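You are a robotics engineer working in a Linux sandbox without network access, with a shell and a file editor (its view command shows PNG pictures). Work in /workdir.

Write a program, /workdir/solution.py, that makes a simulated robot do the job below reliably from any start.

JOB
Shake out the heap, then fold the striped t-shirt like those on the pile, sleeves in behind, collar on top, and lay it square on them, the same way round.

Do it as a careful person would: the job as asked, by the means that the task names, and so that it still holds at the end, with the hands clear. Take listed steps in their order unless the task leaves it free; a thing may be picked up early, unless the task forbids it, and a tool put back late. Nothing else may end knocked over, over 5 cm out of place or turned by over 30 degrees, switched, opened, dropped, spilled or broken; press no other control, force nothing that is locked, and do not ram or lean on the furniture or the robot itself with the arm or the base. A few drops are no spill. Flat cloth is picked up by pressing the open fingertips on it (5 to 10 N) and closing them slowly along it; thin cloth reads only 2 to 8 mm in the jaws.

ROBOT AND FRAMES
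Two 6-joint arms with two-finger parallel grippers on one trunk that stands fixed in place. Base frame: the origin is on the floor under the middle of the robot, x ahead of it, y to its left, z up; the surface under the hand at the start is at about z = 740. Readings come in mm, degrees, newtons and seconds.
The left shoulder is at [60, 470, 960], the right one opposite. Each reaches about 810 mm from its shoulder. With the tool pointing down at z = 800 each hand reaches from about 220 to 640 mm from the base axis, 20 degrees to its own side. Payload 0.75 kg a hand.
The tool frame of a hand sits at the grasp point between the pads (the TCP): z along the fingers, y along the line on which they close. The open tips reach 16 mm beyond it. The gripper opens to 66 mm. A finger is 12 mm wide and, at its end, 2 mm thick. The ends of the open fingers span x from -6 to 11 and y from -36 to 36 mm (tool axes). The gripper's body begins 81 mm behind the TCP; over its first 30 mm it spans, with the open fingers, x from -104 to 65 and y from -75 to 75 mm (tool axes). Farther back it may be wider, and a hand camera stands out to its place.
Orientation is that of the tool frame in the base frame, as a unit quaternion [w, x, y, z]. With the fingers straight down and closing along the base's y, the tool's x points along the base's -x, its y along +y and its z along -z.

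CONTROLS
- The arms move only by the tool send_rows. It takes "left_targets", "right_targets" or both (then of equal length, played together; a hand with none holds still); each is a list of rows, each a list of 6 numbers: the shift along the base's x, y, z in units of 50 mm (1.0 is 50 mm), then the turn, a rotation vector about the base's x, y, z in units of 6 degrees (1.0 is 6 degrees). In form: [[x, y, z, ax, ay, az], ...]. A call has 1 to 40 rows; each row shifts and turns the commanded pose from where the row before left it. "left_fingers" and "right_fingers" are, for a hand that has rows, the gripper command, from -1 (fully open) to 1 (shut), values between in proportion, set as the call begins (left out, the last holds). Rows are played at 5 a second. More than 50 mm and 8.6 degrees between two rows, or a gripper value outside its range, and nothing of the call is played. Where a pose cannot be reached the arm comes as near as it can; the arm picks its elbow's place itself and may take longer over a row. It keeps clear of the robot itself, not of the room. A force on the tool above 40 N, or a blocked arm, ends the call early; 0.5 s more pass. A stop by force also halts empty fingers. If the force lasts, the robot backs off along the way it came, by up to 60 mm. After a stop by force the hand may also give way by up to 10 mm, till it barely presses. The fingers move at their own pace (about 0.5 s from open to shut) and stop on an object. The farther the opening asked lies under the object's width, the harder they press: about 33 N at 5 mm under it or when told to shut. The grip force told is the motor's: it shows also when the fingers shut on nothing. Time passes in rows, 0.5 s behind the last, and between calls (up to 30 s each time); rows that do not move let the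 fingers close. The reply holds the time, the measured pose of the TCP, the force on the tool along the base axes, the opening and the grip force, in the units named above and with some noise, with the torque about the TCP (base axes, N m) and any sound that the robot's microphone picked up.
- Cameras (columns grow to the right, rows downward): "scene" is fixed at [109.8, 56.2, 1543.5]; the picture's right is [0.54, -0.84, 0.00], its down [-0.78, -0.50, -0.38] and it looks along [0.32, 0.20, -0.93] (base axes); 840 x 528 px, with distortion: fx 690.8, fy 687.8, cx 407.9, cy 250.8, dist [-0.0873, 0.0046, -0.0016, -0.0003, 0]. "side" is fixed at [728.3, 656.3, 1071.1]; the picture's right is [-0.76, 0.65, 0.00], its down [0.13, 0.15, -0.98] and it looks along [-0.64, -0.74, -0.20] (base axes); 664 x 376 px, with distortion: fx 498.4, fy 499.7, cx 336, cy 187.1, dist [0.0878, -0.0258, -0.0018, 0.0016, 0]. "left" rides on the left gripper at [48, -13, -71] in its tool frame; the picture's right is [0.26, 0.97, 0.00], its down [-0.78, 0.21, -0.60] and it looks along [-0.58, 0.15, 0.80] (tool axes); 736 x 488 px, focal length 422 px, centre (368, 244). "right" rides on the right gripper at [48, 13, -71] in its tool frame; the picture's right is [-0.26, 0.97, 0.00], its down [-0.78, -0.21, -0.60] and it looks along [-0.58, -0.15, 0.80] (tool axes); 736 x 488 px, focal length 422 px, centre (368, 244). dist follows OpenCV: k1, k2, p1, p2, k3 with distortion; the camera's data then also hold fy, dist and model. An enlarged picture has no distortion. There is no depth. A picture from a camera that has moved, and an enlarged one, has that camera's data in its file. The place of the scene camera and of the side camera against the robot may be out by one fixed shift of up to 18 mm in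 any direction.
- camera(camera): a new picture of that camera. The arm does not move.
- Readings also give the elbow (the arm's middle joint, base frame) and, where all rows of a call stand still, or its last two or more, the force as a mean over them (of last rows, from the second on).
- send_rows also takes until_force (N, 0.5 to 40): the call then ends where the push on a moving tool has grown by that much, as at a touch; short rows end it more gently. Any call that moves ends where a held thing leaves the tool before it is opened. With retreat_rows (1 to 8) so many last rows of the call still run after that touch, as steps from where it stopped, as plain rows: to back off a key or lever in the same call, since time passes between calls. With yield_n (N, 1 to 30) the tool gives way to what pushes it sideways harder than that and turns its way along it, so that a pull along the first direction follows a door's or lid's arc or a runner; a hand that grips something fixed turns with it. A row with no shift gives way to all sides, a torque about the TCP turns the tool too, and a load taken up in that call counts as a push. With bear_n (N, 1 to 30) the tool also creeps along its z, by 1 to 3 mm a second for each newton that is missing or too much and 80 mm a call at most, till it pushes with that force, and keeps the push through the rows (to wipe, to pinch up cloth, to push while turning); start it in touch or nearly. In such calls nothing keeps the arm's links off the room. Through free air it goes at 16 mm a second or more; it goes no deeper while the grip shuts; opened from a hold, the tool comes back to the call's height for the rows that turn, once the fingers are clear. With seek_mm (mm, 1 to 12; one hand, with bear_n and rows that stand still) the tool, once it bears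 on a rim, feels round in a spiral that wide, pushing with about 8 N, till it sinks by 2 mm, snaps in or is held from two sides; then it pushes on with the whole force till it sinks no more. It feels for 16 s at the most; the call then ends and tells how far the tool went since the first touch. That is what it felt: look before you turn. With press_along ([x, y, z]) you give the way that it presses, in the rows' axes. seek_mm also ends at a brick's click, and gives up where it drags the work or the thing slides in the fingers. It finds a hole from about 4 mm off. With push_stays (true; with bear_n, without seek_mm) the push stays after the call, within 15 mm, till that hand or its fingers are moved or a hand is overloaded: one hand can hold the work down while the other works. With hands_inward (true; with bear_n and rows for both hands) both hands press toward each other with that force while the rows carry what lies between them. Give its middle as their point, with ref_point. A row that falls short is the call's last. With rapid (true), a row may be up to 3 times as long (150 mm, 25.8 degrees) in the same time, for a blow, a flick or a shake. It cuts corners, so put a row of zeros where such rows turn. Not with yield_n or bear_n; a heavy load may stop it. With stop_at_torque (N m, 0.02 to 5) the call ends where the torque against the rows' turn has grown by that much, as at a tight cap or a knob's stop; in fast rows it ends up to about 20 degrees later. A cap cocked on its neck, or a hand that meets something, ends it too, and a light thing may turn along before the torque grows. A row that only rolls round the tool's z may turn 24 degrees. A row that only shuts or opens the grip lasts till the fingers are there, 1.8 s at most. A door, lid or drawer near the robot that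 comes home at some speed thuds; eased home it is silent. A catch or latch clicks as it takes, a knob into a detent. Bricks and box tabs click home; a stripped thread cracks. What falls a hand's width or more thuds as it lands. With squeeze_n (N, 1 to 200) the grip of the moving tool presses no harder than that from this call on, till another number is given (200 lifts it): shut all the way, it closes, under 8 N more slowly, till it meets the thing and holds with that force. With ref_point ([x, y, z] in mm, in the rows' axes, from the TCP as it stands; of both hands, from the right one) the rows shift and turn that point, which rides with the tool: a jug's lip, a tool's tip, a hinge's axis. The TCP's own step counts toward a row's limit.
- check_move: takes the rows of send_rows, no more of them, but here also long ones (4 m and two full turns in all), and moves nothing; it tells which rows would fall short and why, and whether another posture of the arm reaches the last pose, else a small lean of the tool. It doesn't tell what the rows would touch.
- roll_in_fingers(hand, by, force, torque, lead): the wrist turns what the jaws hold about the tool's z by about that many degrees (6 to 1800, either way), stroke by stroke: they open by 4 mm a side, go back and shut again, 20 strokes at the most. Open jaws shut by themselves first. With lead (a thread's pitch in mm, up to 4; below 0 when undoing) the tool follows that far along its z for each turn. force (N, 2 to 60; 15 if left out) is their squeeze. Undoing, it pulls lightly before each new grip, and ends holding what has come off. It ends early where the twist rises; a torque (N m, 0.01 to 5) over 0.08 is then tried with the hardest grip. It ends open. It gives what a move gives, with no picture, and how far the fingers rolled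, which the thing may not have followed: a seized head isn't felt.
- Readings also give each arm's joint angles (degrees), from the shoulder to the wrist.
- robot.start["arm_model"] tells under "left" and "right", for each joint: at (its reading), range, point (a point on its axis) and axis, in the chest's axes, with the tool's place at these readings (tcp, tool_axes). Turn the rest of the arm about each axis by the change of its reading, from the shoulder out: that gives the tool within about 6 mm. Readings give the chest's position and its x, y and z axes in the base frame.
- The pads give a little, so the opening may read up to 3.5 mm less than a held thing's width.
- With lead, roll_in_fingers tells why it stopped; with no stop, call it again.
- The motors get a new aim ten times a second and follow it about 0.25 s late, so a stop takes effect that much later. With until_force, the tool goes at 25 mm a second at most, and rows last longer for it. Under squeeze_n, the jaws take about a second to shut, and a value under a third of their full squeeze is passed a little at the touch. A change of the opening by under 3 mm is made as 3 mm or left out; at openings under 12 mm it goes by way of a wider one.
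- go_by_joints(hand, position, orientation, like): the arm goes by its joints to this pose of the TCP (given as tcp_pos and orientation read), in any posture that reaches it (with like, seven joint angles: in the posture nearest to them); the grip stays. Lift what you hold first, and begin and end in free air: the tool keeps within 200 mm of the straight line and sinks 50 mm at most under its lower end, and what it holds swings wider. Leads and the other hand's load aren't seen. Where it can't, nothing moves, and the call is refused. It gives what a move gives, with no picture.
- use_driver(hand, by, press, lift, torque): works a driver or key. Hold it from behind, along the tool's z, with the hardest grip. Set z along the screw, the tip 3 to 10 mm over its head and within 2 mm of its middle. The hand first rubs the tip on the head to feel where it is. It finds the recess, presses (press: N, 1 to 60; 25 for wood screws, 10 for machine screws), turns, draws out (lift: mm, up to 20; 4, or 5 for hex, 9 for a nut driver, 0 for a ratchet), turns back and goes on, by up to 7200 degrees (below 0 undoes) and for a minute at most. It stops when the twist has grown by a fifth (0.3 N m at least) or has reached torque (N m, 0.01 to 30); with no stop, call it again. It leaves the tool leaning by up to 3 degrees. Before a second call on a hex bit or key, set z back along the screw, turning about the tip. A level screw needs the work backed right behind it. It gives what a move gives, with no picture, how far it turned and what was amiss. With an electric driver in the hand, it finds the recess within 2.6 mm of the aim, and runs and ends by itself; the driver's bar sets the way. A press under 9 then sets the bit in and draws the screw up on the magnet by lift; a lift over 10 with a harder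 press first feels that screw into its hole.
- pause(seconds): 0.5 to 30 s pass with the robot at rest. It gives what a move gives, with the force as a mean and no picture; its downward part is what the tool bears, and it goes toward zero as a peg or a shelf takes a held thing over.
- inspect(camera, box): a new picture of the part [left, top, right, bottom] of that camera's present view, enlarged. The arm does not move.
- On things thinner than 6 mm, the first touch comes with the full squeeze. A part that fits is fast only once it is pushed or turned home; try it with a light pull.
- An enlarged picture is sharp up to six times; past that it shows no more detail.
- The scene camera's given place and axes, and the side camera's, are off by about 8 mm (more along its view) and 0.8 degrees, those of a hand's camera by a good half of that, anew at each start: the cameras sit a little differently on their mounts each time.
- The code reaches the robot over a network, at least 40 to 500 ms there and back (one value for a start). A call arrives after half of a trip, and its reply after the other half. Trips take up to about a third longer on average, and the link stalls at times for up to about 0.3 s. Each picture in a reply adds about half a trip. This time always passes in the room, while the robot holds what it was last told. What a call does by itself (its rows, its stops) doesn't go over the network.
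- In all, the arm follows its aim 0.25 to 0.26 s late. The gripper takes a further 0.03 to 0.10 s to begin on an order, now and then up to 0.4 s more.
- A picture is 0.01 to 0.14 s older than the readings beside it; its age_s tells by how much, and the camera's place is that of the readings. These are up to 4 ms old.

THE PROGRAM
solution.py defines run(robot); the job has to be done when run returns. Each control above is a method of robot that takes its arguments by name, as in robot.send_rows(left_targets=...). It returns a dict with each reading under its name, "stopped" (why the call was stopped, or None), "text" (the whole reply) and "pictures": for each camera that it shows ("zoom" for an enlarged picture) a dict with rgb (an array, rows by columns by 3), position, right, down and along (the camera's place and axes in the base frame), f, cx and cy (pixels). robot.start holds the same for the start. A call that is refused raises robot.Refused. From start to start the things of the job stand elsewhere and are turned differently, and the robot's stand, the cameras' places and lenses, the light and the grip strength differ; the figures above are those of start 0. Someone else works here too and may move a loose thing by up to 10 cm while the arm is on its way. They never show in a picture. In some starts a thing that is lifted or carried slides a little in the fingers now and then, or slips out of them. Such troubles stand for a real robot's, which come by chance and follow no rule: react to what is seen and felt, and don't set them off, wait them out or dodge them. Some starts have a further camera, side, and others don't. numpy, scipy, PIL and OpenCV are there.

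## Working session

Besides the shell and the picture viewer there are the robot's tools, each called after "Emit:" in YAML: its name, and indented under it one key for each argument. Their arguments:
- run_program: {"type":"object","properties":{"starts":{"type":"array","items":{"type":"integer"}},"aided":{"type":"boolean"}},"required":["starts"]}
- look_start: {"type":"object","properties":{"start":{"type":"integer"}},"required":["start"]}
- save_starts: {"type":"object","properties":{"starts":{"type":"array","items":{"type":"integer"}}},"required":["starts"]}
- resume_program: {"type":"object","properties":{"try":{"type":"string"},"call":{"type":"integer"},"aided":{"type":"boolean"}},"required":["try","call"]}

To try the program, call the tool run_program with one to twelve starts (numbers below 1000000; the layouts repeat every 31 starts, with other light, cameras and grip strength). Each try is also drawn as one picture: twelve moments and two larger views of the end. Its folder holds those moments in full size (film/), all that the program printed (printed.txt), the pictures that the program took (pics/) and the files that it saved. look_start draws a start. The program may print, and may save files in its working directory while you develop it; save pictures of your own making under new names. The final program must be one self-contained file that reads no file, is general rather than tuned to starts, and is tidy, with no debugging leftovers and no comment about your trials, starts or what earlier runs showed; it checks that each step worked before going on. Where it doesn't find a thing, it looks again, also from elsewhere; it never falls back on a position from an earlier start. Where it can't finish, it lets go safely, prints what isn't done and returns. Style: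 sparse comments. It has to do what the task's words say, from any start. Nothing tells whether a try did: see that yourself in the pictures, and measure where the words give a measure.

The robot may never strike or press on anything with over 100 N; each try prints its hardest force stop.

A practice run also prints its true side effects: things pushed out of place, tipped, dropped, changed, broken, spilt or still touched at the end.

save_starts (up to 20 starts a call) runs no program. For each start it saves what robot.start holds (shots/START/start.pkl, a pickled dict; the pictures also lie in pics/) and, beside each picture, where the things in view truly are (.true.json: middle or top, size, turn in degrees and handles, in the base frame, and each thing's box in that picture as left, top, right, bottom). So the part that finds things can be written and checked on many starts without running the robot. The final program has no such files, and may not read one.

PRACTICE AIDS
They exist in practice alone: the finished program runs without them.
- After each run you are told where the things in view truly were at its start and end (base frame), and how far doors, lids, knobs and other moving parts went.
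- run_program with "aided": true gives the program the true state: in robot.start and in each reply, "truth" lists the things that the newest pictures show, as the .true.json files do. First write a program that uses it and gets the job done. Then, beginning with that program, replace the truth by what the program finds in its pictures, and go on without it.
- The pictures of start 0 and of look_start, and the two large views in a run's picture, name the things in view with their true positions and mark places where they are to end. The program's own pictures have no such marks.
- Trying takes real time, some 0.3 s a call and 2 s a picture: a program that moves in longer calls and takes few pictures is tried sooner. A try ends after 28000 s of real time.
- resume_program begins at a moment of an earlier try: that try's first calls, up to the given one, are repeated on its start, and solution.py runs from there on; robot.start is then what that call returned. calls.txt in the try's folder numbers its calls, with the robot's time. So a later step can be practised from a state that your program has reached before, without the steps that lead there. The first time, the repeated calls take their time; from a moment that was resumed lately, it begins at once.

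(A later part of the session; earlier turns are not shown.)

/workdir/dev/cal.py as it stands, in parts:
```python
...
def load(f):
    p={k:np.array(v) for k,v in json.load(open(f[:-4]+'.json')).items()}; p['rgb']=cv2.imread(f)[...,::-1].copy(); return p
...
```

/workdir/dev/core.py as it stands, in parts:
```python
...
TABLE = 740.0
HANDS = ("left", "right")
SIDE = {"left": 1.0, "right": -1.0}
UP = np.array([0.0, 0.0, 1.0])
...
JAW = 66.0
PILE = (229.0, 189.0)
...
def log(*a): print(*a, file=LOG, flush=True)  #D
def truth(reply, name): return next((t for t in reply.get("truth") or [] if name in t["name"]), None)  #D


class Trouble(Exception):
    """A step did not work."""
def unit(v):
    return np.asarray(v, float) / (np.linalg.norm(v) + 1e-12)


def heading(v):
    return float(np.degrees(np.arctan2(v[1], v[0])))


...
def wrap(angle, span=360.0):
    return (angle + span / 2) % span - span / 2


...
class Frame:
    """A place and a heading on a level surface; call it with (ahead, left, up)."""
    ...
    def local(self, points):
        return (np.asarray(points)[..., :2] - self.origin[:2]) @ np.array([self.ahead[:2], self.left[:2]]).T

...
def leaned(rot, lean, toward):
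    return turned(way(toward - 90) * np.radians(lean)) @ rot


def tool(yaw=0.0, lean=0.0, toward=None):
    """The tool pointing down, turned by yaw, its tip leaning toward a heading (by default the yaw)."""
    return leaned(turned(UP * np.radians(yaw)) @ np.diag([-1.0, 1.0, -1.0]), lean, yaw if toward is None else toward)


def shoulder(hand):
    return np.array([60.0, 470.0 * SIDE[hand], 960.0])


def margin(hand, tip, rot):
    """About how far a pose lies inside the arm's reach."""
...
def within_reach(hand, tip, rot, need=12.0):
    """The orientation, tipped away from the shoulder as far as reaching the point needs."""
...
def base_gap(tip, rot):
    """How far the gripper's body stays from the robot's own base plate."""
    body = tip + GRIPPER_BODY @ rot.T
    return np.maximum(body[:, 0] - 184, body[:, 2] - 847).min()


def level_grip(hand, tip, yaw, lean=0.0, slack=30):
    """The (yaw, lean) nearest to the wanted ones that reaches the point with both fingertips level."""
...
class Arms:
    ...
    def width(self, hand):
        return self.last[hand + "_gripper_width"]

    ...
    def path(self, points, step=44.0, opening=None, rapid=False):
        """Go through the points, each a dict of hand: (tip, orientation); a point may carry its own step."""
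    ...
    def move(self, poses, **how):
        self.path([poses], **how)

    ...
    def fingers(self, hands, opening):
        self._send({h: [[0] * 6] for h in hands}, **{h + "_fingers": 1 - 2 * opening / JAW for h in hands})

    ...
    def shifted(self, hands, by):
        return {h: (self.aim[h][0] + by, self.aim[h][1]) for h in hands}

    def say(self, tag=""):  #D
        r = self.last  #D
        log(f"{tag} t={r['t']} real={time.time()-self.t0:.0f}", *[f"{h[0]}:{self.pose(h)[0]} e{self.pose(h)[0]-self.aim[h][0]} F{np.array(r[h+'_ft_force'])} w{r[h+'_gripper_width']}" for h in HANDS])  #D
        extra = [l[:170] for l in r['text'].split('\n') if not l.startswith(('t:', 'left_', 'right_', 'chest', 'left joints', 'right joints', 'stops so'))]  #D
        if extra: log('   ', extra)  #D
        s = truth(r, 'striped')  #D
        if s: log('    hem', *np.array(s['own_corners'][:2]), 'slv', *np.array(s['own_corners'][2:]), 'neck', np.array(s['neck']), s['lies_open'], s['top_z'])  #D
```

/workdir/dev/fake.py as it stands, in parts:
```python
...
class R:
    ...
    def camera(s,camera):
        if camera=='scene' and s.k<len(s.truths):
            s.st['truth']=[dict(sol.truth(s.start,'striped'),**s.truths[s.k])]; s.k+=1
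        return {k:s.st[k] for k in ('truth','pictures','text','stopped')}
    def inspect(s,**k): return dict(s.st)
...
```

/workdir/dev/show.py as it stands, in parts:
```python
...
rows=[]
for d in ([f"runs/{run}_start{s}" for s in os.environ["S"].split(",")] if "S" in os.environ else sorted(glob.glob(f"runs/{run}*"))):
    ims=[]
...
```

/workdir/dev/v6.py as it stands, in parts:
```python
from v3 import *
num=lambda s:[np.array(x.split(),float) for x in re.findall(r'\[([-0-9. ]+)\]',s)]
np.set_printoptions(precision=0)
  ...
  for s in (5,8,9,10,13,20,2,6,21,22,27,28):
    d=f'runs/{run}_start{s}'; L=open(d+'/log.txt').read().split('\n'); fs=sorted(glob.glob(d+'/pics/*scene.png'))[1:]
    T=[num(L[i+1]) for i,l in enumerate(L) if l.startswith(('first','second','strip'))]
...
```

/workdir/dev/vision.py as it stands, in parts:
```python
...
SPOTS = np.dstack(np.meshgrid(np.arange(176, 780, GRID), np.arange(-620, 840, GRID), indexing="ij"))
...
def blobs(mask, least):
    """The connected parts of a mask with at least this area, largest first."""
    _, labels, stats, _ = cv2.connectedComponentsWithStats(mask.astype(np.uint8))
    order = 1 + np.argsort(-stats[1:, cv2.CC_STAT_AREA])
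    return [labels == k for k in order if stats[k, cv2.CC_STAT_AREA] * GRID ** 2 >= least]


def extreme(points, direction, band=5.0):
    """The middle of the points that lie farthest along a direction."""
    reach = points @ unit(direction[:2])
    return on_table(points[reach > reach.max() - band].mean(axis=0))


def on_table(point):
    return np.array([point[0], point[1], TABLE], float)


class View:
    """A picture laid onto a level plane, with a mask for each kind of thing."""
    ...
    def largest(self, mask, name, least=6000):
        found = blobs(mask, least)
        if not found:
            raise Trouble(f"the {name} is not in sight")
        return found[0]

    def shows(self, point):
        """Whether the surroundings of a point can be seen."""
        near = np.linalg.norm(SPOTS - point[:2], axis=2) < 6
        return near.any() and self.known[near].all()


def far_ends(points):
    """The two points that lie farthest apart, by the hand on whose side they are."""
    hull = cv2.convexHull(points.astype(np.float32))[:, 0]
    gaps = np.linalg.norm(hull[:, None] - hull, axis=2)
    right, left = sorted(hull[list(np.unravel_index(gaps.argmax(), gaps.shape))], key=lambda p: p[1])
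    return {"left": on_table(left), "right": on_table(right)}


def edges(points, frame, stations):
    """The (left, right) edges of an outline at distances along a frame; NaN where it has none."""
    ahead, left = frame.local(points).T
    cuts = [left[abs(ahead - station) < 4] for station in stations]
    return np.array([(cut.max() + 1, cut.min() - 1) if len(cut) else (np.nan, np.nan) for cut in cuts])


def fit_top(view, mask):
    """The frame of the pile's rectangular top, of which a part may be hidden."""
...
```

```bash
cd /workdir; S=5,8,9,10,13,20,2,6 YR="(170,-170)" python3 dev/show.py 016 150 scene "slice(2,None)"; python3 - <<'E'
import cv2
a=cv2.imread('view/m.jpg'); h=a.shape[0]//8
import numpy as np
rows=[a[i*h+35:i*h+h-35] for i in range(8)]
cv2.imwrite('view/m.jpg',np.vstack(rows))
E
for s in 21 27; do grep -B1 -A3 '!!' runs/016_start$s/log.txt | cut -c1-220; done; grep -h -B4 "RESULT lay0" runs/016_start*/log.txt | grep -E "^shut" | cut -c1-150
```

```text
    hem [224.   6. 741.] [204. -36. 742.] slv [525. -52. 748.] [528.  20. 750.] neck [634. -16. 742.] 0.46 778.0
!! t=88.4 real=993 l:[431.  76. 740.] e[-2.  3.  7.] F[ 6. -8.  3.] w6.6 r:[412. -85. 746.] e[-12.  -2.  13.] F[0. 0. 1.] w25.3
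    ['stopped in row 1 (right hand): the force on the tool passed its limit at 46 N (the readings are from after the stop); the commanded pose is now the measured one']
    hem [232.  17. 741.] [208. -25. 742.] slv [524. -50. 748.] [524.  22. 750.] neck [630.  -6. 742.] 0.44 775.0
Traceback (most recent call last):
!! t=59.5 real=802 l:[498. 108. 825.] e[ -58.    8. -175.] F[-8.  5. -1.] w2.9 r:[ 484. -141.  833.] e[ -56.   -2. -167.] F[4. 3. 1.] w0.6
    ['stopped in row 5 (right hand): the held thing left the tool; the commanded pose is now the measured one']
    hem [330. 200. 742.] [253. -99. 752.] slv [ 519. -155.  747.] [511. 190. 749.] neck [630. -21. 742.] 0.76 835.0
Traceback (most recent call last):
shut t=93.1 real=1163 l:[424.  40. 743.] e[ 1.  1. 10.] F[-10.  12.   9.] w7.7 r:[417. -62. 741.] e[-2. -1.  8.] F[ 0. -4.  7.] w4.6
shut t=113.8 real=1310 l:[427.  44. 745.] e[ 3.  0. 12.] F[ 5. -5. 11.] w4.6 r:[418. -80. 739.] e[-2. -4.  6.] F[-5. -5.  7.] w3.5
shut t=103.2 real=1312 l:[434.  51. 745.] e[-1.  2. 12.] F[ 2. -3. 10.] w4.8 r:[429. -42. 746.] e[ 1.  0. 13.] F[-5. -4. 10.] w7.2
shut t=97.0 real=1225 l:[429.  65. 744.] e[ 0.  1. 11.] F[-4.  6. 10.] w4.9 r:[423. -48. 742.] e[ 0. -0.  9.] F[-5. -4.  9.] w4.8
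shut t=89.7 real=1067 l:[425.  79. 743.] e[ 4.  1. 10.] F[-1.  2.  9.] w6.2 r:[423. -61. 747.] e[ 2.  1. 14.] F[-8. -7. 13.] w3.5
shut t=92.5 real=1198 l:[423.  57. 742.] e[1. 2. 9.] F[-4.  4. 11.] w5.1 r:[425. -56. 746.] e[-1.  1. 13.] F[-2. -3. 11.] w4.0
shut t=102.0 real=1170 l:[431.  48. 745.] e[ 1. -0. 12.] F[-2.  4. 12.] w6.1 r:[425. -65. 743.] e[ 0. -1. 10.] F[-7. -7. 10.] w6.6
shut t=111.4 real=1317 l:[445.  52. 743.] e[ 2.  1. 10.] F[ 7. -6. 11.] w3.8 r:[437. -43. 742.] e[ 1. -2.  9.] F[-6. -5.  8.] w3.8
```

View /workdir/view/m.jpg

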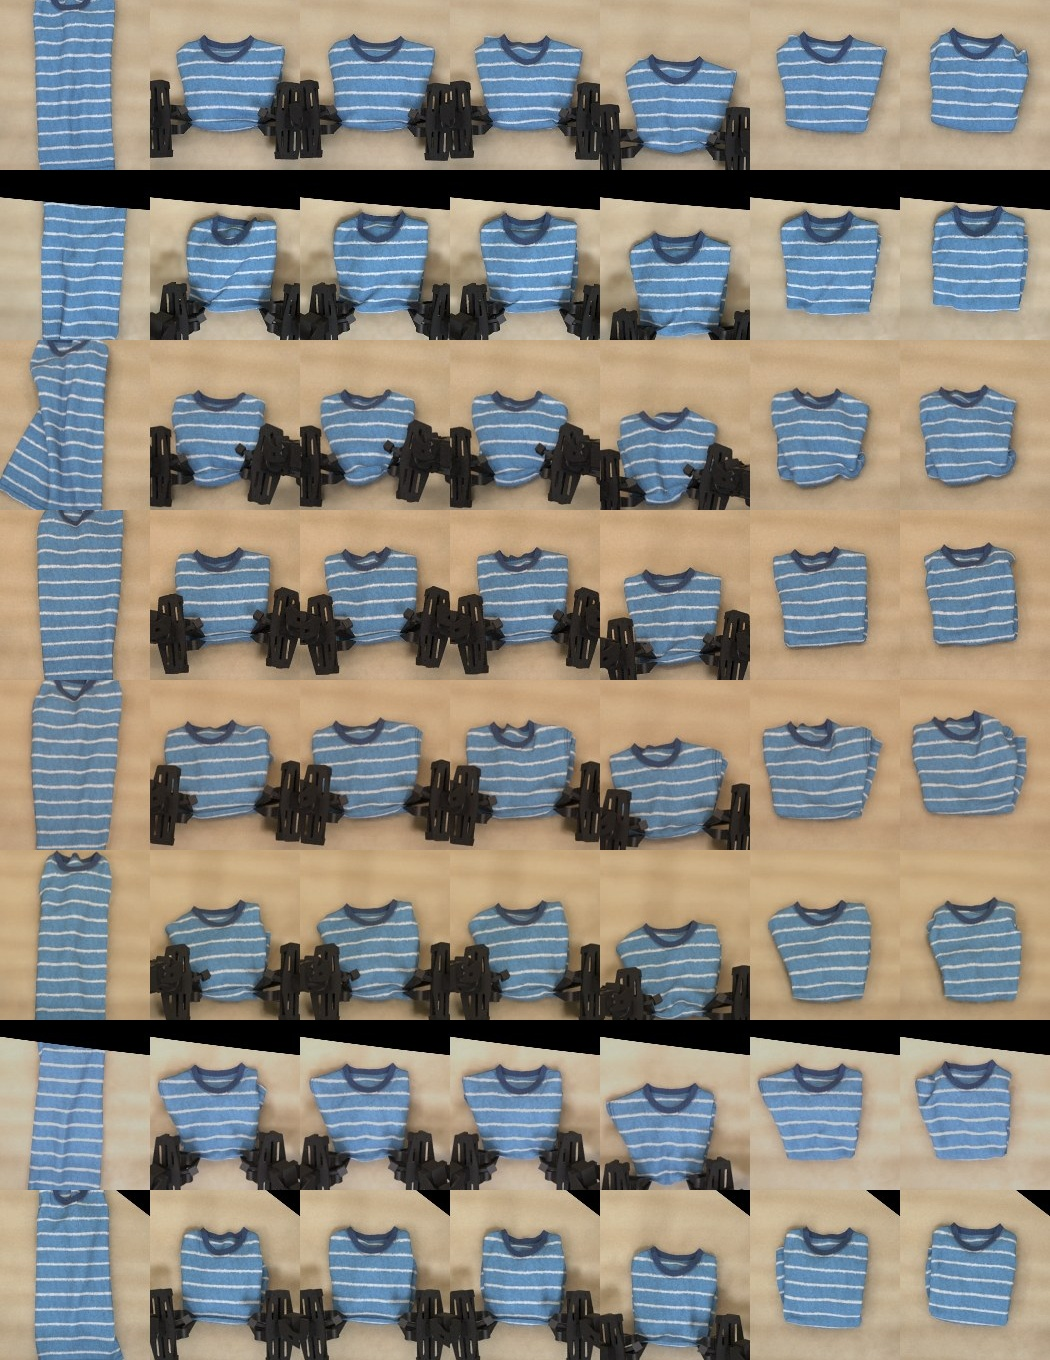

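```bash
cd /workdir; cat > dev/v7.py <<'E'
from v3 import *
num=lambda s:[np.array(x.split(),float) for x in re.findall(r'\[([-0-9. ]+)\]',s)]
np.set_printoptions(precision=0)
run=sys.argv[1]
for s in map(int,sys.argv[2].split(',')):
    d=f'runs/{run}_start{s}'; L=open(d+'/log.txt').read().split('\n'); fs=sorted(glob.glob(d+'/pics/*scene.png'))[1:]
    T=[(l,num(L[i+1])) for i,l in enumerate(L) if l.startswith(('first','second','RESULT'))]
    v=View(load(fs[0]),746); P=SPOTS[v.largest(v.shirt,'s')]
    H=[extreme(P,np.array([-1,k])) for k in (1,-1)]; e=np.mean([T[0][1][i]-H[i] for i in (0,1)],0)[:2]
    print(s,L[0]); sh=[l for l in L if l.startswith('shut')]; 
    for f,(l,t) in list(zip(fs,T))[2:]:
        if 'lay' in l and 'lay0' not in l: continue
        v=View(load(f),756,e); P=SPOTS[v.largest(v.shirt,'s')]
        st=[250,330,420,500,570] if 'strip' in l else [335,380,430,470,500]
        E=edges(P,Frame((0,0),0),st)
        print('  ',l.split()[1][:5],'x',P[:,0].min(),P[:,0].max(),'L',E[:,0],'R',E[:,1],'W',E[:,0]-E[:,1],'hem',t[0][1],t[1][1],'slv',t[3][1],t[2][1], *( [num(sh[4])[i][:2] for i in (0,3)]+re.findall(r'w[\d.]+',sh[4]) if 'strip' in l else []))
E
cd dev; cd ..; python3 -c "
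import sys; sys.path.insert(0,'dev'); sys.argv=['','016','5,8,9,10,13,20,2,6']; exec(open('dev/v7.py').read())" | sed 's/\.0//g; s/\. / /g'
S=22,28 YR="(220,-220)" python3 dev/show.py 016 200 scene,side "slice(3,None)"; cp view/m.jpg view/a.jpg;  S=5,8,10,13,20,2,6 PER=2 YR="(230,-230)" python3 dev/show.py 016 190 side "slice(1,6)"
```

```text
5 variant S1 84 84 70
   strip x 198 628 L [81 83 87 87 91.] R [-89 -83 -81 -85 -89.] W [170 166 168 172 180.] hem 7 -33 slv 41 -25 [425  79.] [423 -61.] w6.2 w3.5
   lay0 x 302 512 L [ 83  89 101 107  79.] R [ -79 -111 -129 -135  -97.] W [162 200 230 242 176.] hem 57 -120 slv -3 -24
   relea x 298 520 L [ 87  89 103 107  85.] R [ -97 -111 -127 -137  -95.] W [184 200 230 244 180.] hem 47 -94 slv 3 -30
   tucke x 300 528 L [97 95 99 99 85.] R [ -95 -107 -121 -119  -79.] W [192 202 220 218 164.] hem 44 -86 slv 5 -29
8 variant S1 84 84 56
   strip x 220 546 L [89 93 93 89 nan] R [-75 -81 -87 -93  nan] W [164 174 180 182  nan] hem 22 -23 slv 26 -49 [431  48.] [425 -65.] w6.1 w6.6
   lay0 x 308 522 L [ 97 101 105 103  87.] R [-81 -87 -93 -95 -93.] W [178 188 198 198 180.] hem 16 -57 slv 7 -10
   relea x 302 530 L [105 105 111 119 113.] R [ -85  -91 -101 -107  -91.] W [190 196 212 226 204.] hem 13 -87 slv -6 -18
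   tucke x 312 542 L [113 111 115 109 109.] R [-83 -93 -99 -99 -89.] W [196 204 214 208 198.] hem 14 -79 slv -2 -14
9 variant S1 84 84 46
   strip x 216 632 L [ 93 135  85  59  75.] R [-83 -83 -87 -89 -95.] W [176 218 172 148 170.] hem 163 -36 slv 26 -39 [445  52.] [437 -43.] w3.8 w3.8
   lay0 x 288 500 L [59 87 95 91 41.] R [ -65  -93 -109 -111   33.] W [124 180 204 202   8.] hem 99 -79 slv 25 -27
   relea x 288 504 L [85 83 95 97 67.] R [-111 -103 -117 -119  -61.] W [196 186 212 216 128.] hem 102 -41 slv 26 -13
   tucke x 292 512 L [ 89  87  99 101  71.] R [-111 -101 -109 -115  -73.] W [200 188 208 216 144.] hem 103 -35 slv 28 -8
10 variant S1 68 86 50
   strip x 206 632 L [73 79 85 87 83.] R [ -81  -87  -99 -101 -105.] W [154 166 184 188 188.] hem -7 -12 slv 19 -49 [424  40.] [417 -62.] w7.7 w4.6
   lay0 x 298 516 L [ 59  97 111 113 105.] R [-61 -91 -95 -95 -83.] W [120 188 206 208 188.] hem 37 -39 slv 18 7
   relea x 300 518 L [ 93  99 111 119 115.] R [-93 -93 -91 -89 -87.] W [186 192 202 208 202.] hem 9 -25 slv 5 -20
   tucke x 300 526 L [ 95 101 111 113 115.] R [-93 -91 -87 -79 -81.] W [188 192 198 192 196.] hem 11 -22 slv 6 -16
13 variant S1 78 86 60
   strip x 206 632 L [73 79 85 83 77.] R [ -85  -95 -105 -111 -117.] W [158 174 190 194 194.] hem -3 -19 slv 30 -59 [427  44.] [418 -80.] w4.6 w3.5
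   lay0 x 302 516 L [ 55  91 121 121 101.] R [ -85 -103 -121 -109 -101.] W [140 194 242 230 202.] hem -10 -99 slv 12 -15
   relea x 302 520 L [103 109 123 127 117.] R [-103 -115 -131 -141 -113.] W [206 224 254 268 230.] hem -16 -120 slv 10 -58
   tucke x 310 538 L [101 109 123 125 121.] R [-105 -119 -127 -127  -95.] W [206 228 250 252 216.] hem -9 -103 slv 13 -39
20 variant S1 72 72 56
   strip x 210 626 L [91 89 85 77 77.] R [-65 -67 -69 -71 -77.] W [156 156 154 148 154.] hem 15 7 slv 39 -52 [429  65.] [423 -48.] w4.9 w4.8
   lay0 x 294 516 L [ 59  81 125 117  75.] R [-75 -91 -99 -77 -73.] W [134 172 224 194 148.] hem 94 -43 slv 31 20
   relea x 292 516 L [ 79  93 117 129  97.] R [-87 -97 -99 -97 -89.] W [166 190 216 226 186.] hem 60 -39 slv 11 2
   tucke x 292 520 L [ 71  87 105 107  87.] R [ -95  -97 -101  -89  -83.] W [166 184 206 196 170.] hem 60 -38 slv 11 3
2 variant S1 72 72 46
   strip x 210 562 L [87 83 75 67 nan] R [-69 -73 -73 -77  nan] W [156 156 148 144  nan] hem 19 -16 slv 36 -33 [434  51.] [429 -42.] w4.8 w7.2
   lay0 x 300 514 L [ 87 101 123 135  73.] R [-81 -83 -99 -87 -85.] W [168 184 222 222 158.] hem 100 -89 slv 33 -13
   relea x 300 512 L [ 81  93 123 135  73.] R [-83 -83 -95 -95 -85.] W [164 176 218 230 158.] hem 100 -78 slv 33 1
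   tucke x 302 520 L [ 81  97 113 119  71.] R [-85 -91 -93 -89 -83.] W [166 188 206 208 154.] hem 88 -80 slv 31 2
6 variant S1 88 72 56
   strip x 208 638 L [83 87 85 81 75.] R [-103  -89  -81  -79  -77.] W [186 176 166 160 152.] hem 15 -85 slv 15 -43 [423  57.] [425 -56.] w5.1 w4
   lay0 x 308 522 L [83 93 95 95 91.] R [-81 -91 -97 -83 -79.] W [164 184 192 178 170.] hem 21 -65 slv -5 -45
   relea x 300 520 L [ 91  99 107 107  87.] R [-85 -89 -97 -99 -99.] W [176 188 204 206 186.] hem 31 -39 slv 16 -21
   tucke x 304 530 L [101 107 107 103  93.] R [-79 -85 -93 -93 -95.] W [180 192 200 196 188.] hem 47 -38 slv 19 -20
```

View /workdir/view/a.jpg

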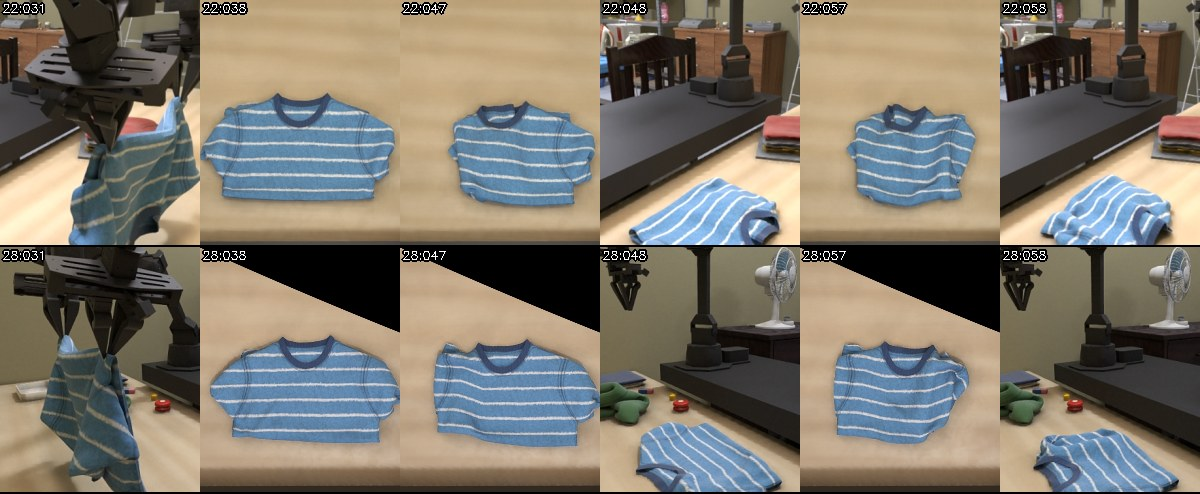

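View /workdir/view/m.jpg

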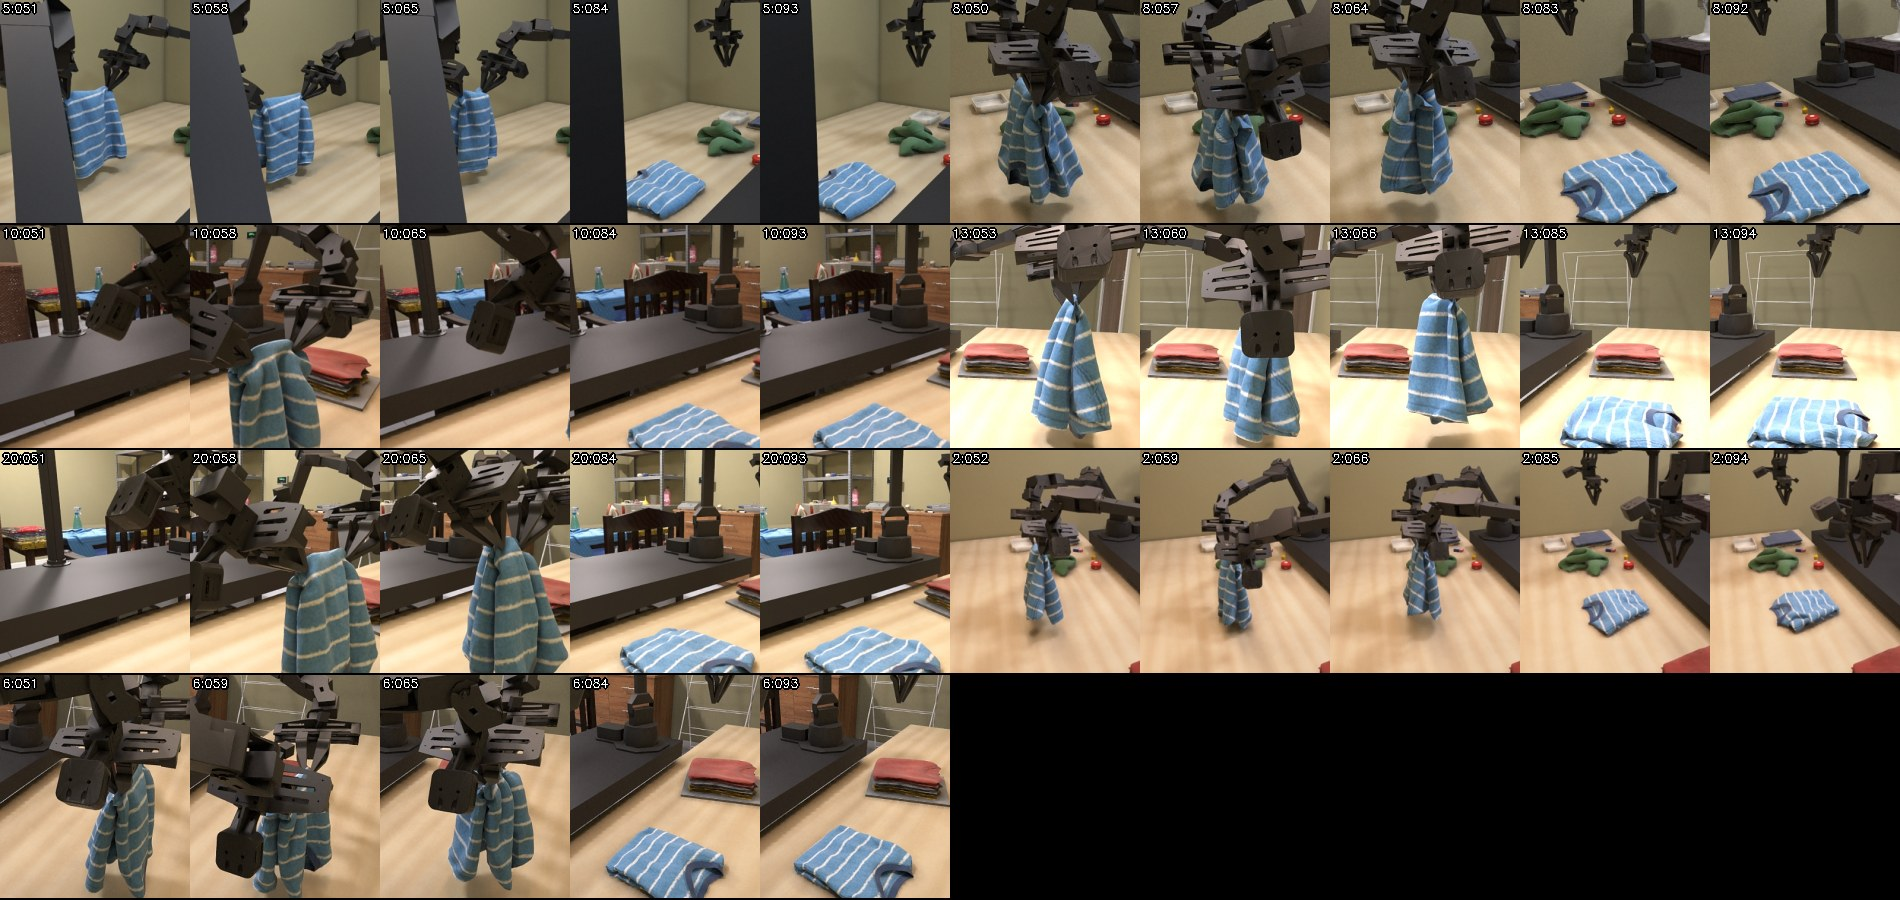

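```bash
cd /workdir
cat > dev/task.py <<'E'


PARK = {h: (np.array([330.0, 560.0 * SIDE[h], 1080.0]), tool()) for h in HANDS}
PILE_TOP = 811.0
BOARD_SIDE = 113.5
SHIRT_LENGTH = 423.0
HOLDS = 1.3
V = dict(v0=85, v1=82, w=54, opening=66, depth=7, lean=28)  #D


def pair(frame, ahead, apart, up, yaw, lean, toward):
    """Mirrored poses of both hands about a frame's middle line; yaw and toward count inward."""
    return {h: (frame(ahead, apart * SIDE[h], up), tool(frame.angle - yaw * SIDE[h], lean, frame.angle - toward * SIDE[h]))
            for h in HANDS}


def reaches(hand, point, grip):
    return margin(hand, point, tool(*grip)) >= 10 and base_gap(point - UP * 7, tool(*grip)) > -3


class Job:
    def __init__(self, robot):
        self.robot, self.arms = robot, Arms(robot)
        self.shift = np.zeros(2)
        self.pile_home = None

    def picture(self, camera):
        reply = self.robot.camera(camera=camera)
        self.arms.last = dict(self.arms.last, truth=reply.get("truth"))  #D
        return reply["pictures"][camera]

    def look(self, z=TABLE + 6):
        self.arms.move(PARK)
        return View(self.picture("scene"), z, self.shift)

    def look_closely(self, spots):
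        """Find outermost points of the cloth with the hands' cameras; spots maps hand to (point, outward, yaw)."""
        poses = {}
        for h, (point, _, yaw) in spots.items():
            rot = within_reach(h, point + UP * 50, tool(yaw), need=35)
            poses[h] = (point - rot @ (-22, 0, 50), rot)
        self.arms.path([{h: (tip + UP * 100, rot) for h, (tip, rot) in poses.items()}, poses], opening=JAW)
        found = {}
        for h, (point, outward, _) in spots.items():
            view = View(self.picture(h), TABLE + 4)
            near = view.shirt & (np.linalg.norm(SPOTS - point[:2], axis=2) < 75)
            found[h] = extreme(SPOTS[view.largest(near, "shirt", 300)], outward)
            log('  peek', h, point, found[h] - point, view.shows(found[h] + unit(outward) * 12))  #D
        errors = np.array([found[h] - spots[h][0] for h in spots])[:, :2]
        if np.linalg.norm(errors, axis=1).max() > 55 or np.linalg.norm(errors[0] - errors[-1]) > 35:
            raise Trouble("the shirt is not where it was seen")
        self.shift = self.shift + errors.mean(axis=0)
        return found

    def pinch(self, grips, opening=40.0, depth=7.0, hover=130.0):
        """Pinch up the cloth; grips maps hand to (point, (yaw, lean))."""
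        def at(up):
            return {h: (grips[h][0] + UP * up, tool(*grips[h][1])) for h in empty}

        empty = list(grips)
        log('  grips', grips)  #D
        for attempt in range(3):
            self.arms.path([at(hover), at(11), dict(at(-depth - 2 * attempt), step=10)],
                           opening=min(JAW, opening + 13 * attempt))
            self.arms.say('press')  #D
            self.arms.fingers(empty, 0)
            self.arms.say('shut')  #D
            empty, hover = [h for h in empty if self.arms.width(h) < HOLDS], 30
            if not empty:
                return
        raise Trouble("the fingers did not catch the cloth")

    def check_hold(self):
        if min(self.arms.width(h) for h in HANDS) < HOLDS / 2:
            raise Trouble("the cloth slipped from the fingers")

    def release(self, hands, opening):
        self.arms.fingers(hands, opening)
        self.arms.move(self.arms.shifted(hands, UP * 110))

    def shake(self, top, depth, times):
        top = {h: (tip, within_reach(h, tip, rot)) for h, (tip, rot) in top.items()}
        low = {h: (tip - UP * depth, rot) for h, (tip, rot) in top.items()}
        self.arms.path([low, top] * times, step=148, rapid=True)
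        self.check_hold()

    def free_band(self, view):
        """The right and left limits of the free table between the shorts and the pile."""
        shorts = [SPOTS[part][:, 1].max() for part in blobs(view.green, 600)]
        pile = [SPOTS[part][:, 1].min() for part in blobs(view.red & (SPOTS[..., 1] > 0), 600)]
        return max([y for y in shorts if y < 0], default=-400.0), min(pile, default=400.0)

    def find_pile(self, covered=False):
        """The frame of the pile's top, seen by the scene camera or else by the left hand's."""
        z = PILE_TOP + (22 if covered else -5)
        view = self.look(z)
        for y in (600.0, 700.0, 480.0, None):
            tops = blobs(view.shirt if covered else view.red, 0.4 * PILE[0] * PILE[1])
            if tops:
                top = fit_top(view, tops[0])
                t = truth(self.arms.last, 'red t'); log('  pile', y, top, t and (t['centre'], t['yaw'] + 90))  #D
                return Frame(top.origin, top.angle, PILE_TOP)
            if y is not None:
                self.arms.move({"left": (np.array([350.0, y, 1080.0]), tool(-90))}, opening=JAW)
                view = View(self.picture("left"), z)
        raise Trouble("the pile is not in sight")

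    def push_board(self, start, travel, turn, drift, lean):
        """One push of two fingertips on the board's side, which moves it left, round and ahead by so much."""
        side = -np.sign(travel)

        def board(part):
            middle = Frame(start.origin, start.angle + turn * part / 2)
            return Frame(middle(drift * part, travel * part), start.angle + turn * part)

        def at(part, gap=0.0, up=0.0):
            frame = board(part)
            return {"left": (frame(offset, side * (BOARD_SIDE + gap), up - 2), tool(frame.angle - 90 * side, lean))}

        offset = np.clip((105.0 ** 2 * np.radians(turn) + side * BOARD_SIDE * drift) / travel, -80, 80)
        offset += max(0.0, 268 - min(at(part)["left"][0][0] for part in (0, 1)))
        log('  push', start, 'travel %.0f turn %.0f drift %.0f offset %.0f' % (travel, turn, drift, offset), '->', board(1))  #D
        self.arms.move({"left": (at(0, 40, 200)["left"][0], tool())}, opening=JAW)
        self.arms.path([at(0, 40, 140), at(0, 40, 20), dict(at(0, 40), step=10)])
        self.arms.path([at(part) for part in np.linspace(0, 1, 5)] + [at(1, -4)], step=18)
        self.arms.say('pushed')  #D
        self.arms.path([at(1, 25, 10), at(1, 40, 150)])
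        return board(1)

    def move_pile(self, goal, slack, covered=False, pile=None):
        """Slide the pile on its board to within slack (mm, degrees) of a frame; returns where it stands."""
        for _ in range(6):
            pile = pile or self.find_pile(covered)
            turn = wrap(goal.angle - pile.angle)
            drift, travel = Frame(pile.origin, pile.angle + turn / 2).local(goal.origin)
            if abs(goal.origin[1] - pile.origin[1]) < slack[0] and abs(turn) < slack[1]:
                return pile
            needed = 2.8 * abs(turn)
            if abs(turn) > 8 and abs(travel) > needed + 40:
                if abs(pile.angle) > abs(goal.angle):
                    drift, travel = 0.0, np.sign(travel) * needed
                else:
                    via = Frame(goal.origin, goal.angle - turn / 2)(0, -np.sign(travel) * needed)
                    turn, (drift, travel) = 0.0, pile.local(via)
            elif abs(travel) < needed * 0.6:
                turn, travel = turn / 2, needed / 2
            self.push_board(pile, travel, turn, np.clip(drift, -0.33 * abs(travel), 0.33 * abs(travel)), 8 if covered else 3)
            pile = None
        raise Trouble("the pile's board does not go where it is pushed")

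    def make_room(self):
        if self.free_band(self.look(PILE_TOP - 5))[1] < 245:
            pile = self.find_pile()
            self.pile_home = self.pile_home or pile
            self.move_pile(Frame((pile.origin[0], 385), 0), (25, 20), pile=pile)

    def sleeve_ends(self):
        view = self.look(TABLE + 10)
        points = SPOTS[view.largest(view.shirt, "heap")]
        ends = far_ends(points)
        inward = {h: unit(on_table(points.mean(axis=0)) - ends[h]) for h in HANDS}
        self.arms.say('heap'); log('  ends', ends, self.free_band(view))  #D
        return ends, inward, self.free_band(view)

    def shake_out(self):
        """Lift the heap by its sleeves, shake it and lay it down with the hem near."""
        ends, inward, (right, left) = self.sleeve_ends()

        def grip(hand, end):
            point = ends[end] + inward[end] * 26
            yaw = heading(point - shoulder(hand)) if hand != end else heading(inward[end])
            return point, level_grip(hand, point, yaw, 20, 60)

        if not reaches("right", *grip("right", "right")):
            spot = {"left": (ends["right"], -inward["right"], -45.0)}
            ends["right"] = self.look_closely(spot)["left"]
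            point = ends["right"] + inward["right"] * 26
            self.pinch({"left": (point, level_grip("left", point, heading(inward["right"]) - 180, 0, 40))})
            pull = unit(on_table((430, -20)) - point) * 85
            self.arms.path([self.arms.shifted(["left"], UP * 30), self.arms.shifted(["left"], UP * 22 + pull)], step=25)
            self.release(["left"], 50)
            ends, inward, (right, left) = self.sleeve_ends()
        ends = self.look_closely({h: (ends[h], -inward[h], grip(h, h)[1][0]) for h in HANDS})
        self.pinch({h: grip(h, h) for h in HANDS}, hover=55)
        lane = Frame((0, np.clip(0, right + 200, left - 290)), 0, 0)

        def hang(x, z, lean=25):
            return pair(lane, x, 205, z, 90, lean, 60)

        self.arms.path([self.arms.shifted(HANDS, UP * 100), hang(430, 1190)])
        self.shake(hang(430, 1190), 140, 2)
        self.arms.path([hang(262, 1070), hang(262, 1010), hang(520, 772, 10)])
        self.arms.say('laid')  #D
        self.check_hold()
        self.release(HANDS, 50)

    def spread(self):
        """Lift the shirt by its hem, so that the collar falls free, and lay it out flat with the collar away."""
        view = self.look()
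        points = SPOTS[view.largest(view.shirt, "shirt")]
        outward = {h: np.array([-1.0, SIDE[h], 0.0]) for h in HANDS}
        corners = {h: extreme(points, outward[h]) for h in HANDS}
        self.arms.say('first'); log('  corners', corners, len(points) * GRID ** 2, self.free_band(view))  #D
        if not 265 < np.linalg.norm(corners["left"] - corners["right"]) < 345:
            raise Trouble("the hem does not lie open")
        corners = self.look_closely({h: (corners[h], outward[h], 0.0) for h in HANDS})
        hem = Frame(corners["left"], heading(corners["left"] - corners["right"]) - 90)
        spots = {h: corners[h] + hem.ahead * 18 - hem.left * SIDE[h] * 30 for h in HANDS}
        self.pinch({h: (spots[h], level_grip(h, spots[h], hem.angle)) for h in HANDS}, hover=55)
        lane = Frame((0, np.clip(self.free_band(view)[0] + 165, -5, 15)), 0, 0)

        def hang(x, z, lean=30):
            return pair(lane, x, 132, z, 15, lean, 30)

        self.arms.path([self.arms.shifted(HANDS, np.array([30.0, 0.0, 70.0])), hang(330, 900, 15), hang(450, 1260)])
        self.shake(hang(450, 1260), 100, 1)
        self.arms.path([hang(640, 1230), hang(640, 1160), hang(285, 800, 10), hang(240, 762, 0)])
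        self.arms.say('laid')  #D
        self.check_hold()
        self.release(HANDS, 35)

    def outline(self):
        """The shirt's frame, at the collar's end of its middle line, and its outline."""
        view = self.look()
        points = SPOTS[view.largest(view.shirt, "shirt")]
        hem, end = np.percentile(points[:, 0], [1.5, 99.9]) + (-6, 2)
        stations = np.arange(hem + 30, end - 25, 8)
        sides = edges(points, Frame((0, 0), 0), stations)
        seen = [view.shows(np.array([x, left + 12])) and view.shows(np.array([x, right - 12]))
                for x, (left, right) in zip(stations, sides)]
        if sum(seen) < 12:
            raise Trouble("the shirt's sides are not in sight")
        line = np.polyfit(stations[seen], sides[seen].mean(axis=1), 1)
        last = stations[seen].max()
        if not all(view.shows(np.array([end + 12, np.polyval(line, last) + y])) for y in (-60, 60)):
            end = max(end, hem + SHIRT_LENGTH)
        frame = Frame((end, np.polyval(line, (last + end) / 2)), np.degrees(np.arctan(line[0])))
        log('  outline', frame, 'hem', hem, 'last', last, edges(points, frame, [-390, -300, -205, -120, -50]).T.tolist())  #D
        return frame, end - hem, points

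    def fold_side(self, shirt, hand):
        """Lift one side along the line of its fold and lower it so that the edge and sleeve slide in beneath."""
        side, other = SIDE[hand], HANDS[hand == "left"]
        spots = {hand: shirt(-41, V['v1'] * side), other: shirt(-381, V['v0'] * side)}
        grips = {h: level_grip(h, spots[h], shirt.angle) for h in HANDS}
        self.pinch({h: (spots[h], grips[h]) for h in HANDS}, opening=34)
        lifted = {h: tool(*grips[h]) for h in HANDS}
        lowered = {h: leaned(tool(grips[h][0], min(grips[h][1], 0)), 22, shirt.angle - 90 * side) for h in HANDS}
        course = ((60, 70, lifted), (145, 140, lifted), (125, 105, lowered), (55, 42, lowered), (8, 18, lowered))
        self.arms.path([{h: (spots[h] - shirt.left * side * inward + UP * up, rots[h]) for h in HANDS}
                        for inward, up, rots in course], step=30)
        self.arms.say('under')  #D
        self.check_hold()
        self.release(HANDS, 22)

    def fold_sides(self):
        shirt, length, points = self.outline()
        self.arms.say('second')  #D
        for hand in HANDS:
            self.fold_side(shirt, hand)
            self.arms.move(PARK)

    def stack(self):
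        """Bring the pile within both hands' reach, and double the strip over as it is laid on the pile."""
        shirt, length, points = self.outline()
        self.arms.say('strip')  #D
        pile = self.find_pile()
        self.pile_home = self.pile_home or pile
        beside = points[points[:, 0] < 490, 1].max() + 122
        pile = self.move_pile(Frame((min(pile.origin[0], 350), beside), 0), (12, 9), pile=pile)
        shirt, length, points = self.outline()
        middle = Frame(shirt(-208, edges(points, shirt, [-228, -208, -188]).mean()), shirt.angle)
        apart = V['w']
        self.pinch({"left": (middle(0, apart), (middle.angle + 90, -5)),
                    "right": (middle(0, -apart), (middle.angle - 90, -V['lean']))}, opening=V['opening'], depth=V['depth'])
        less = (V['opening'] - 40) / 2.5

        def hang(frame, ahead, up, lean=30):
            return pair(frame, ahead, apart + 2, up, -80, lean, 80)

        self.arms.path([hang(middle, 40, 90, 14), hang(middle, 40, 310)], step=35)
        self.arms.say('up')  #D
        self.check_hold()
        self.arms.path([hang(pile, *spot) for spot in ((120, 240), (118, 205 - less), (5, 85), (-87 + less, 22))], step=35)
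        self.arms.say('placed'); self.picture('scene')  #D
        self.check_hold()
        self.release(HANDS, 26)
        self.pile = pile

    def put_pile_back(self):
        self.look(); self.arms.say('bundle')  #D
        try: self.picture('side')  #D
        except self.robot.Refused: pass  #D
        self.move_pile(self.pile_home, (18, 10), covered=True, pile=self.pile)
        self.arms.move(PARK)
        self.arms.say('end')  #D


def run(robot):
    job = Job(robot)
    t = truth(robot.start, 'striped')  #D
    if t: V.update(VARIANTS[int(t['centre'][0] + t['centre'][1]) % len(VARIANTS)] if 0 else BY_X.get(tuple(map(int, t['centre'][:2])), {})); log('variant', V)  #D
    try:  #D
        job.make_room()
        job.shake_out()
        job.spread()
        job.fold_sides()
        job.stack()
        job.put_pile_back()
    except Exception:  #D
        import traceback; log(traceback.format_exc()); print('EXC', traceback.format_exc().split('\n')[-2])  #D
BY_X = {}  #D
E
sed -n '/def shake/,/rapid/p' dev/e7.py | head -5; python3 -c "
import pickle
s=pickle.load(open('shots/0/start.pkl','rb')); m=s['arm_model']['left']; print(m)"
```

```text
def shake(b, top, depth, times):
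    top = {h: (p, within_reach(h, p, r)) for h, (p, r) in top.items()}
    low = {h: (p - UP * depth, r) for h, (p, r) in top.items()}
    b.path([low, low, top, top] * times, step=148, rapid=True)
{'at': [16.06, -3.46, 0.0, 100.14, 0.04, 83.96, 15.94], 'range': [[-175.0, 175.0], [-104.0, 70.0], [0.0, 0.0], [2.0, 178.0], [-175.0, 175.0], [-105.0, 126.0], [-175.0, 175.0]], 'point': [[60.0, 470.0, -48.0], [60.0, 470.0, 0.0], [60.0, 470.0, 0.0], [99.7, 458.6, 303.0], [290.6, 403.6, 279.8], [386.1, 376.1, 268.1], [384.9, 376.4, 163.4]], 'axis': [[0.0, 0.0, -1.0], [0.2767, 0.961, 0.0], [0.0, 0.0, 0.0], [0.2767, 0.961, 0.0], [-0.9544, 0.2748, 0.1163], [0.2766, 0.961, -0.0007], [0.0109, -0.0024, 0.9999]], 'slides': [False, False, False, False, False, False, False], 'tcp': [384.0, 376.6, 68.4], 'tool_axes': [[-0.9999, 0.0012, 0.0101], [0.0012, 1.0, 0.0024], [-0.0101, 0.0024, -0.9999]]}
```

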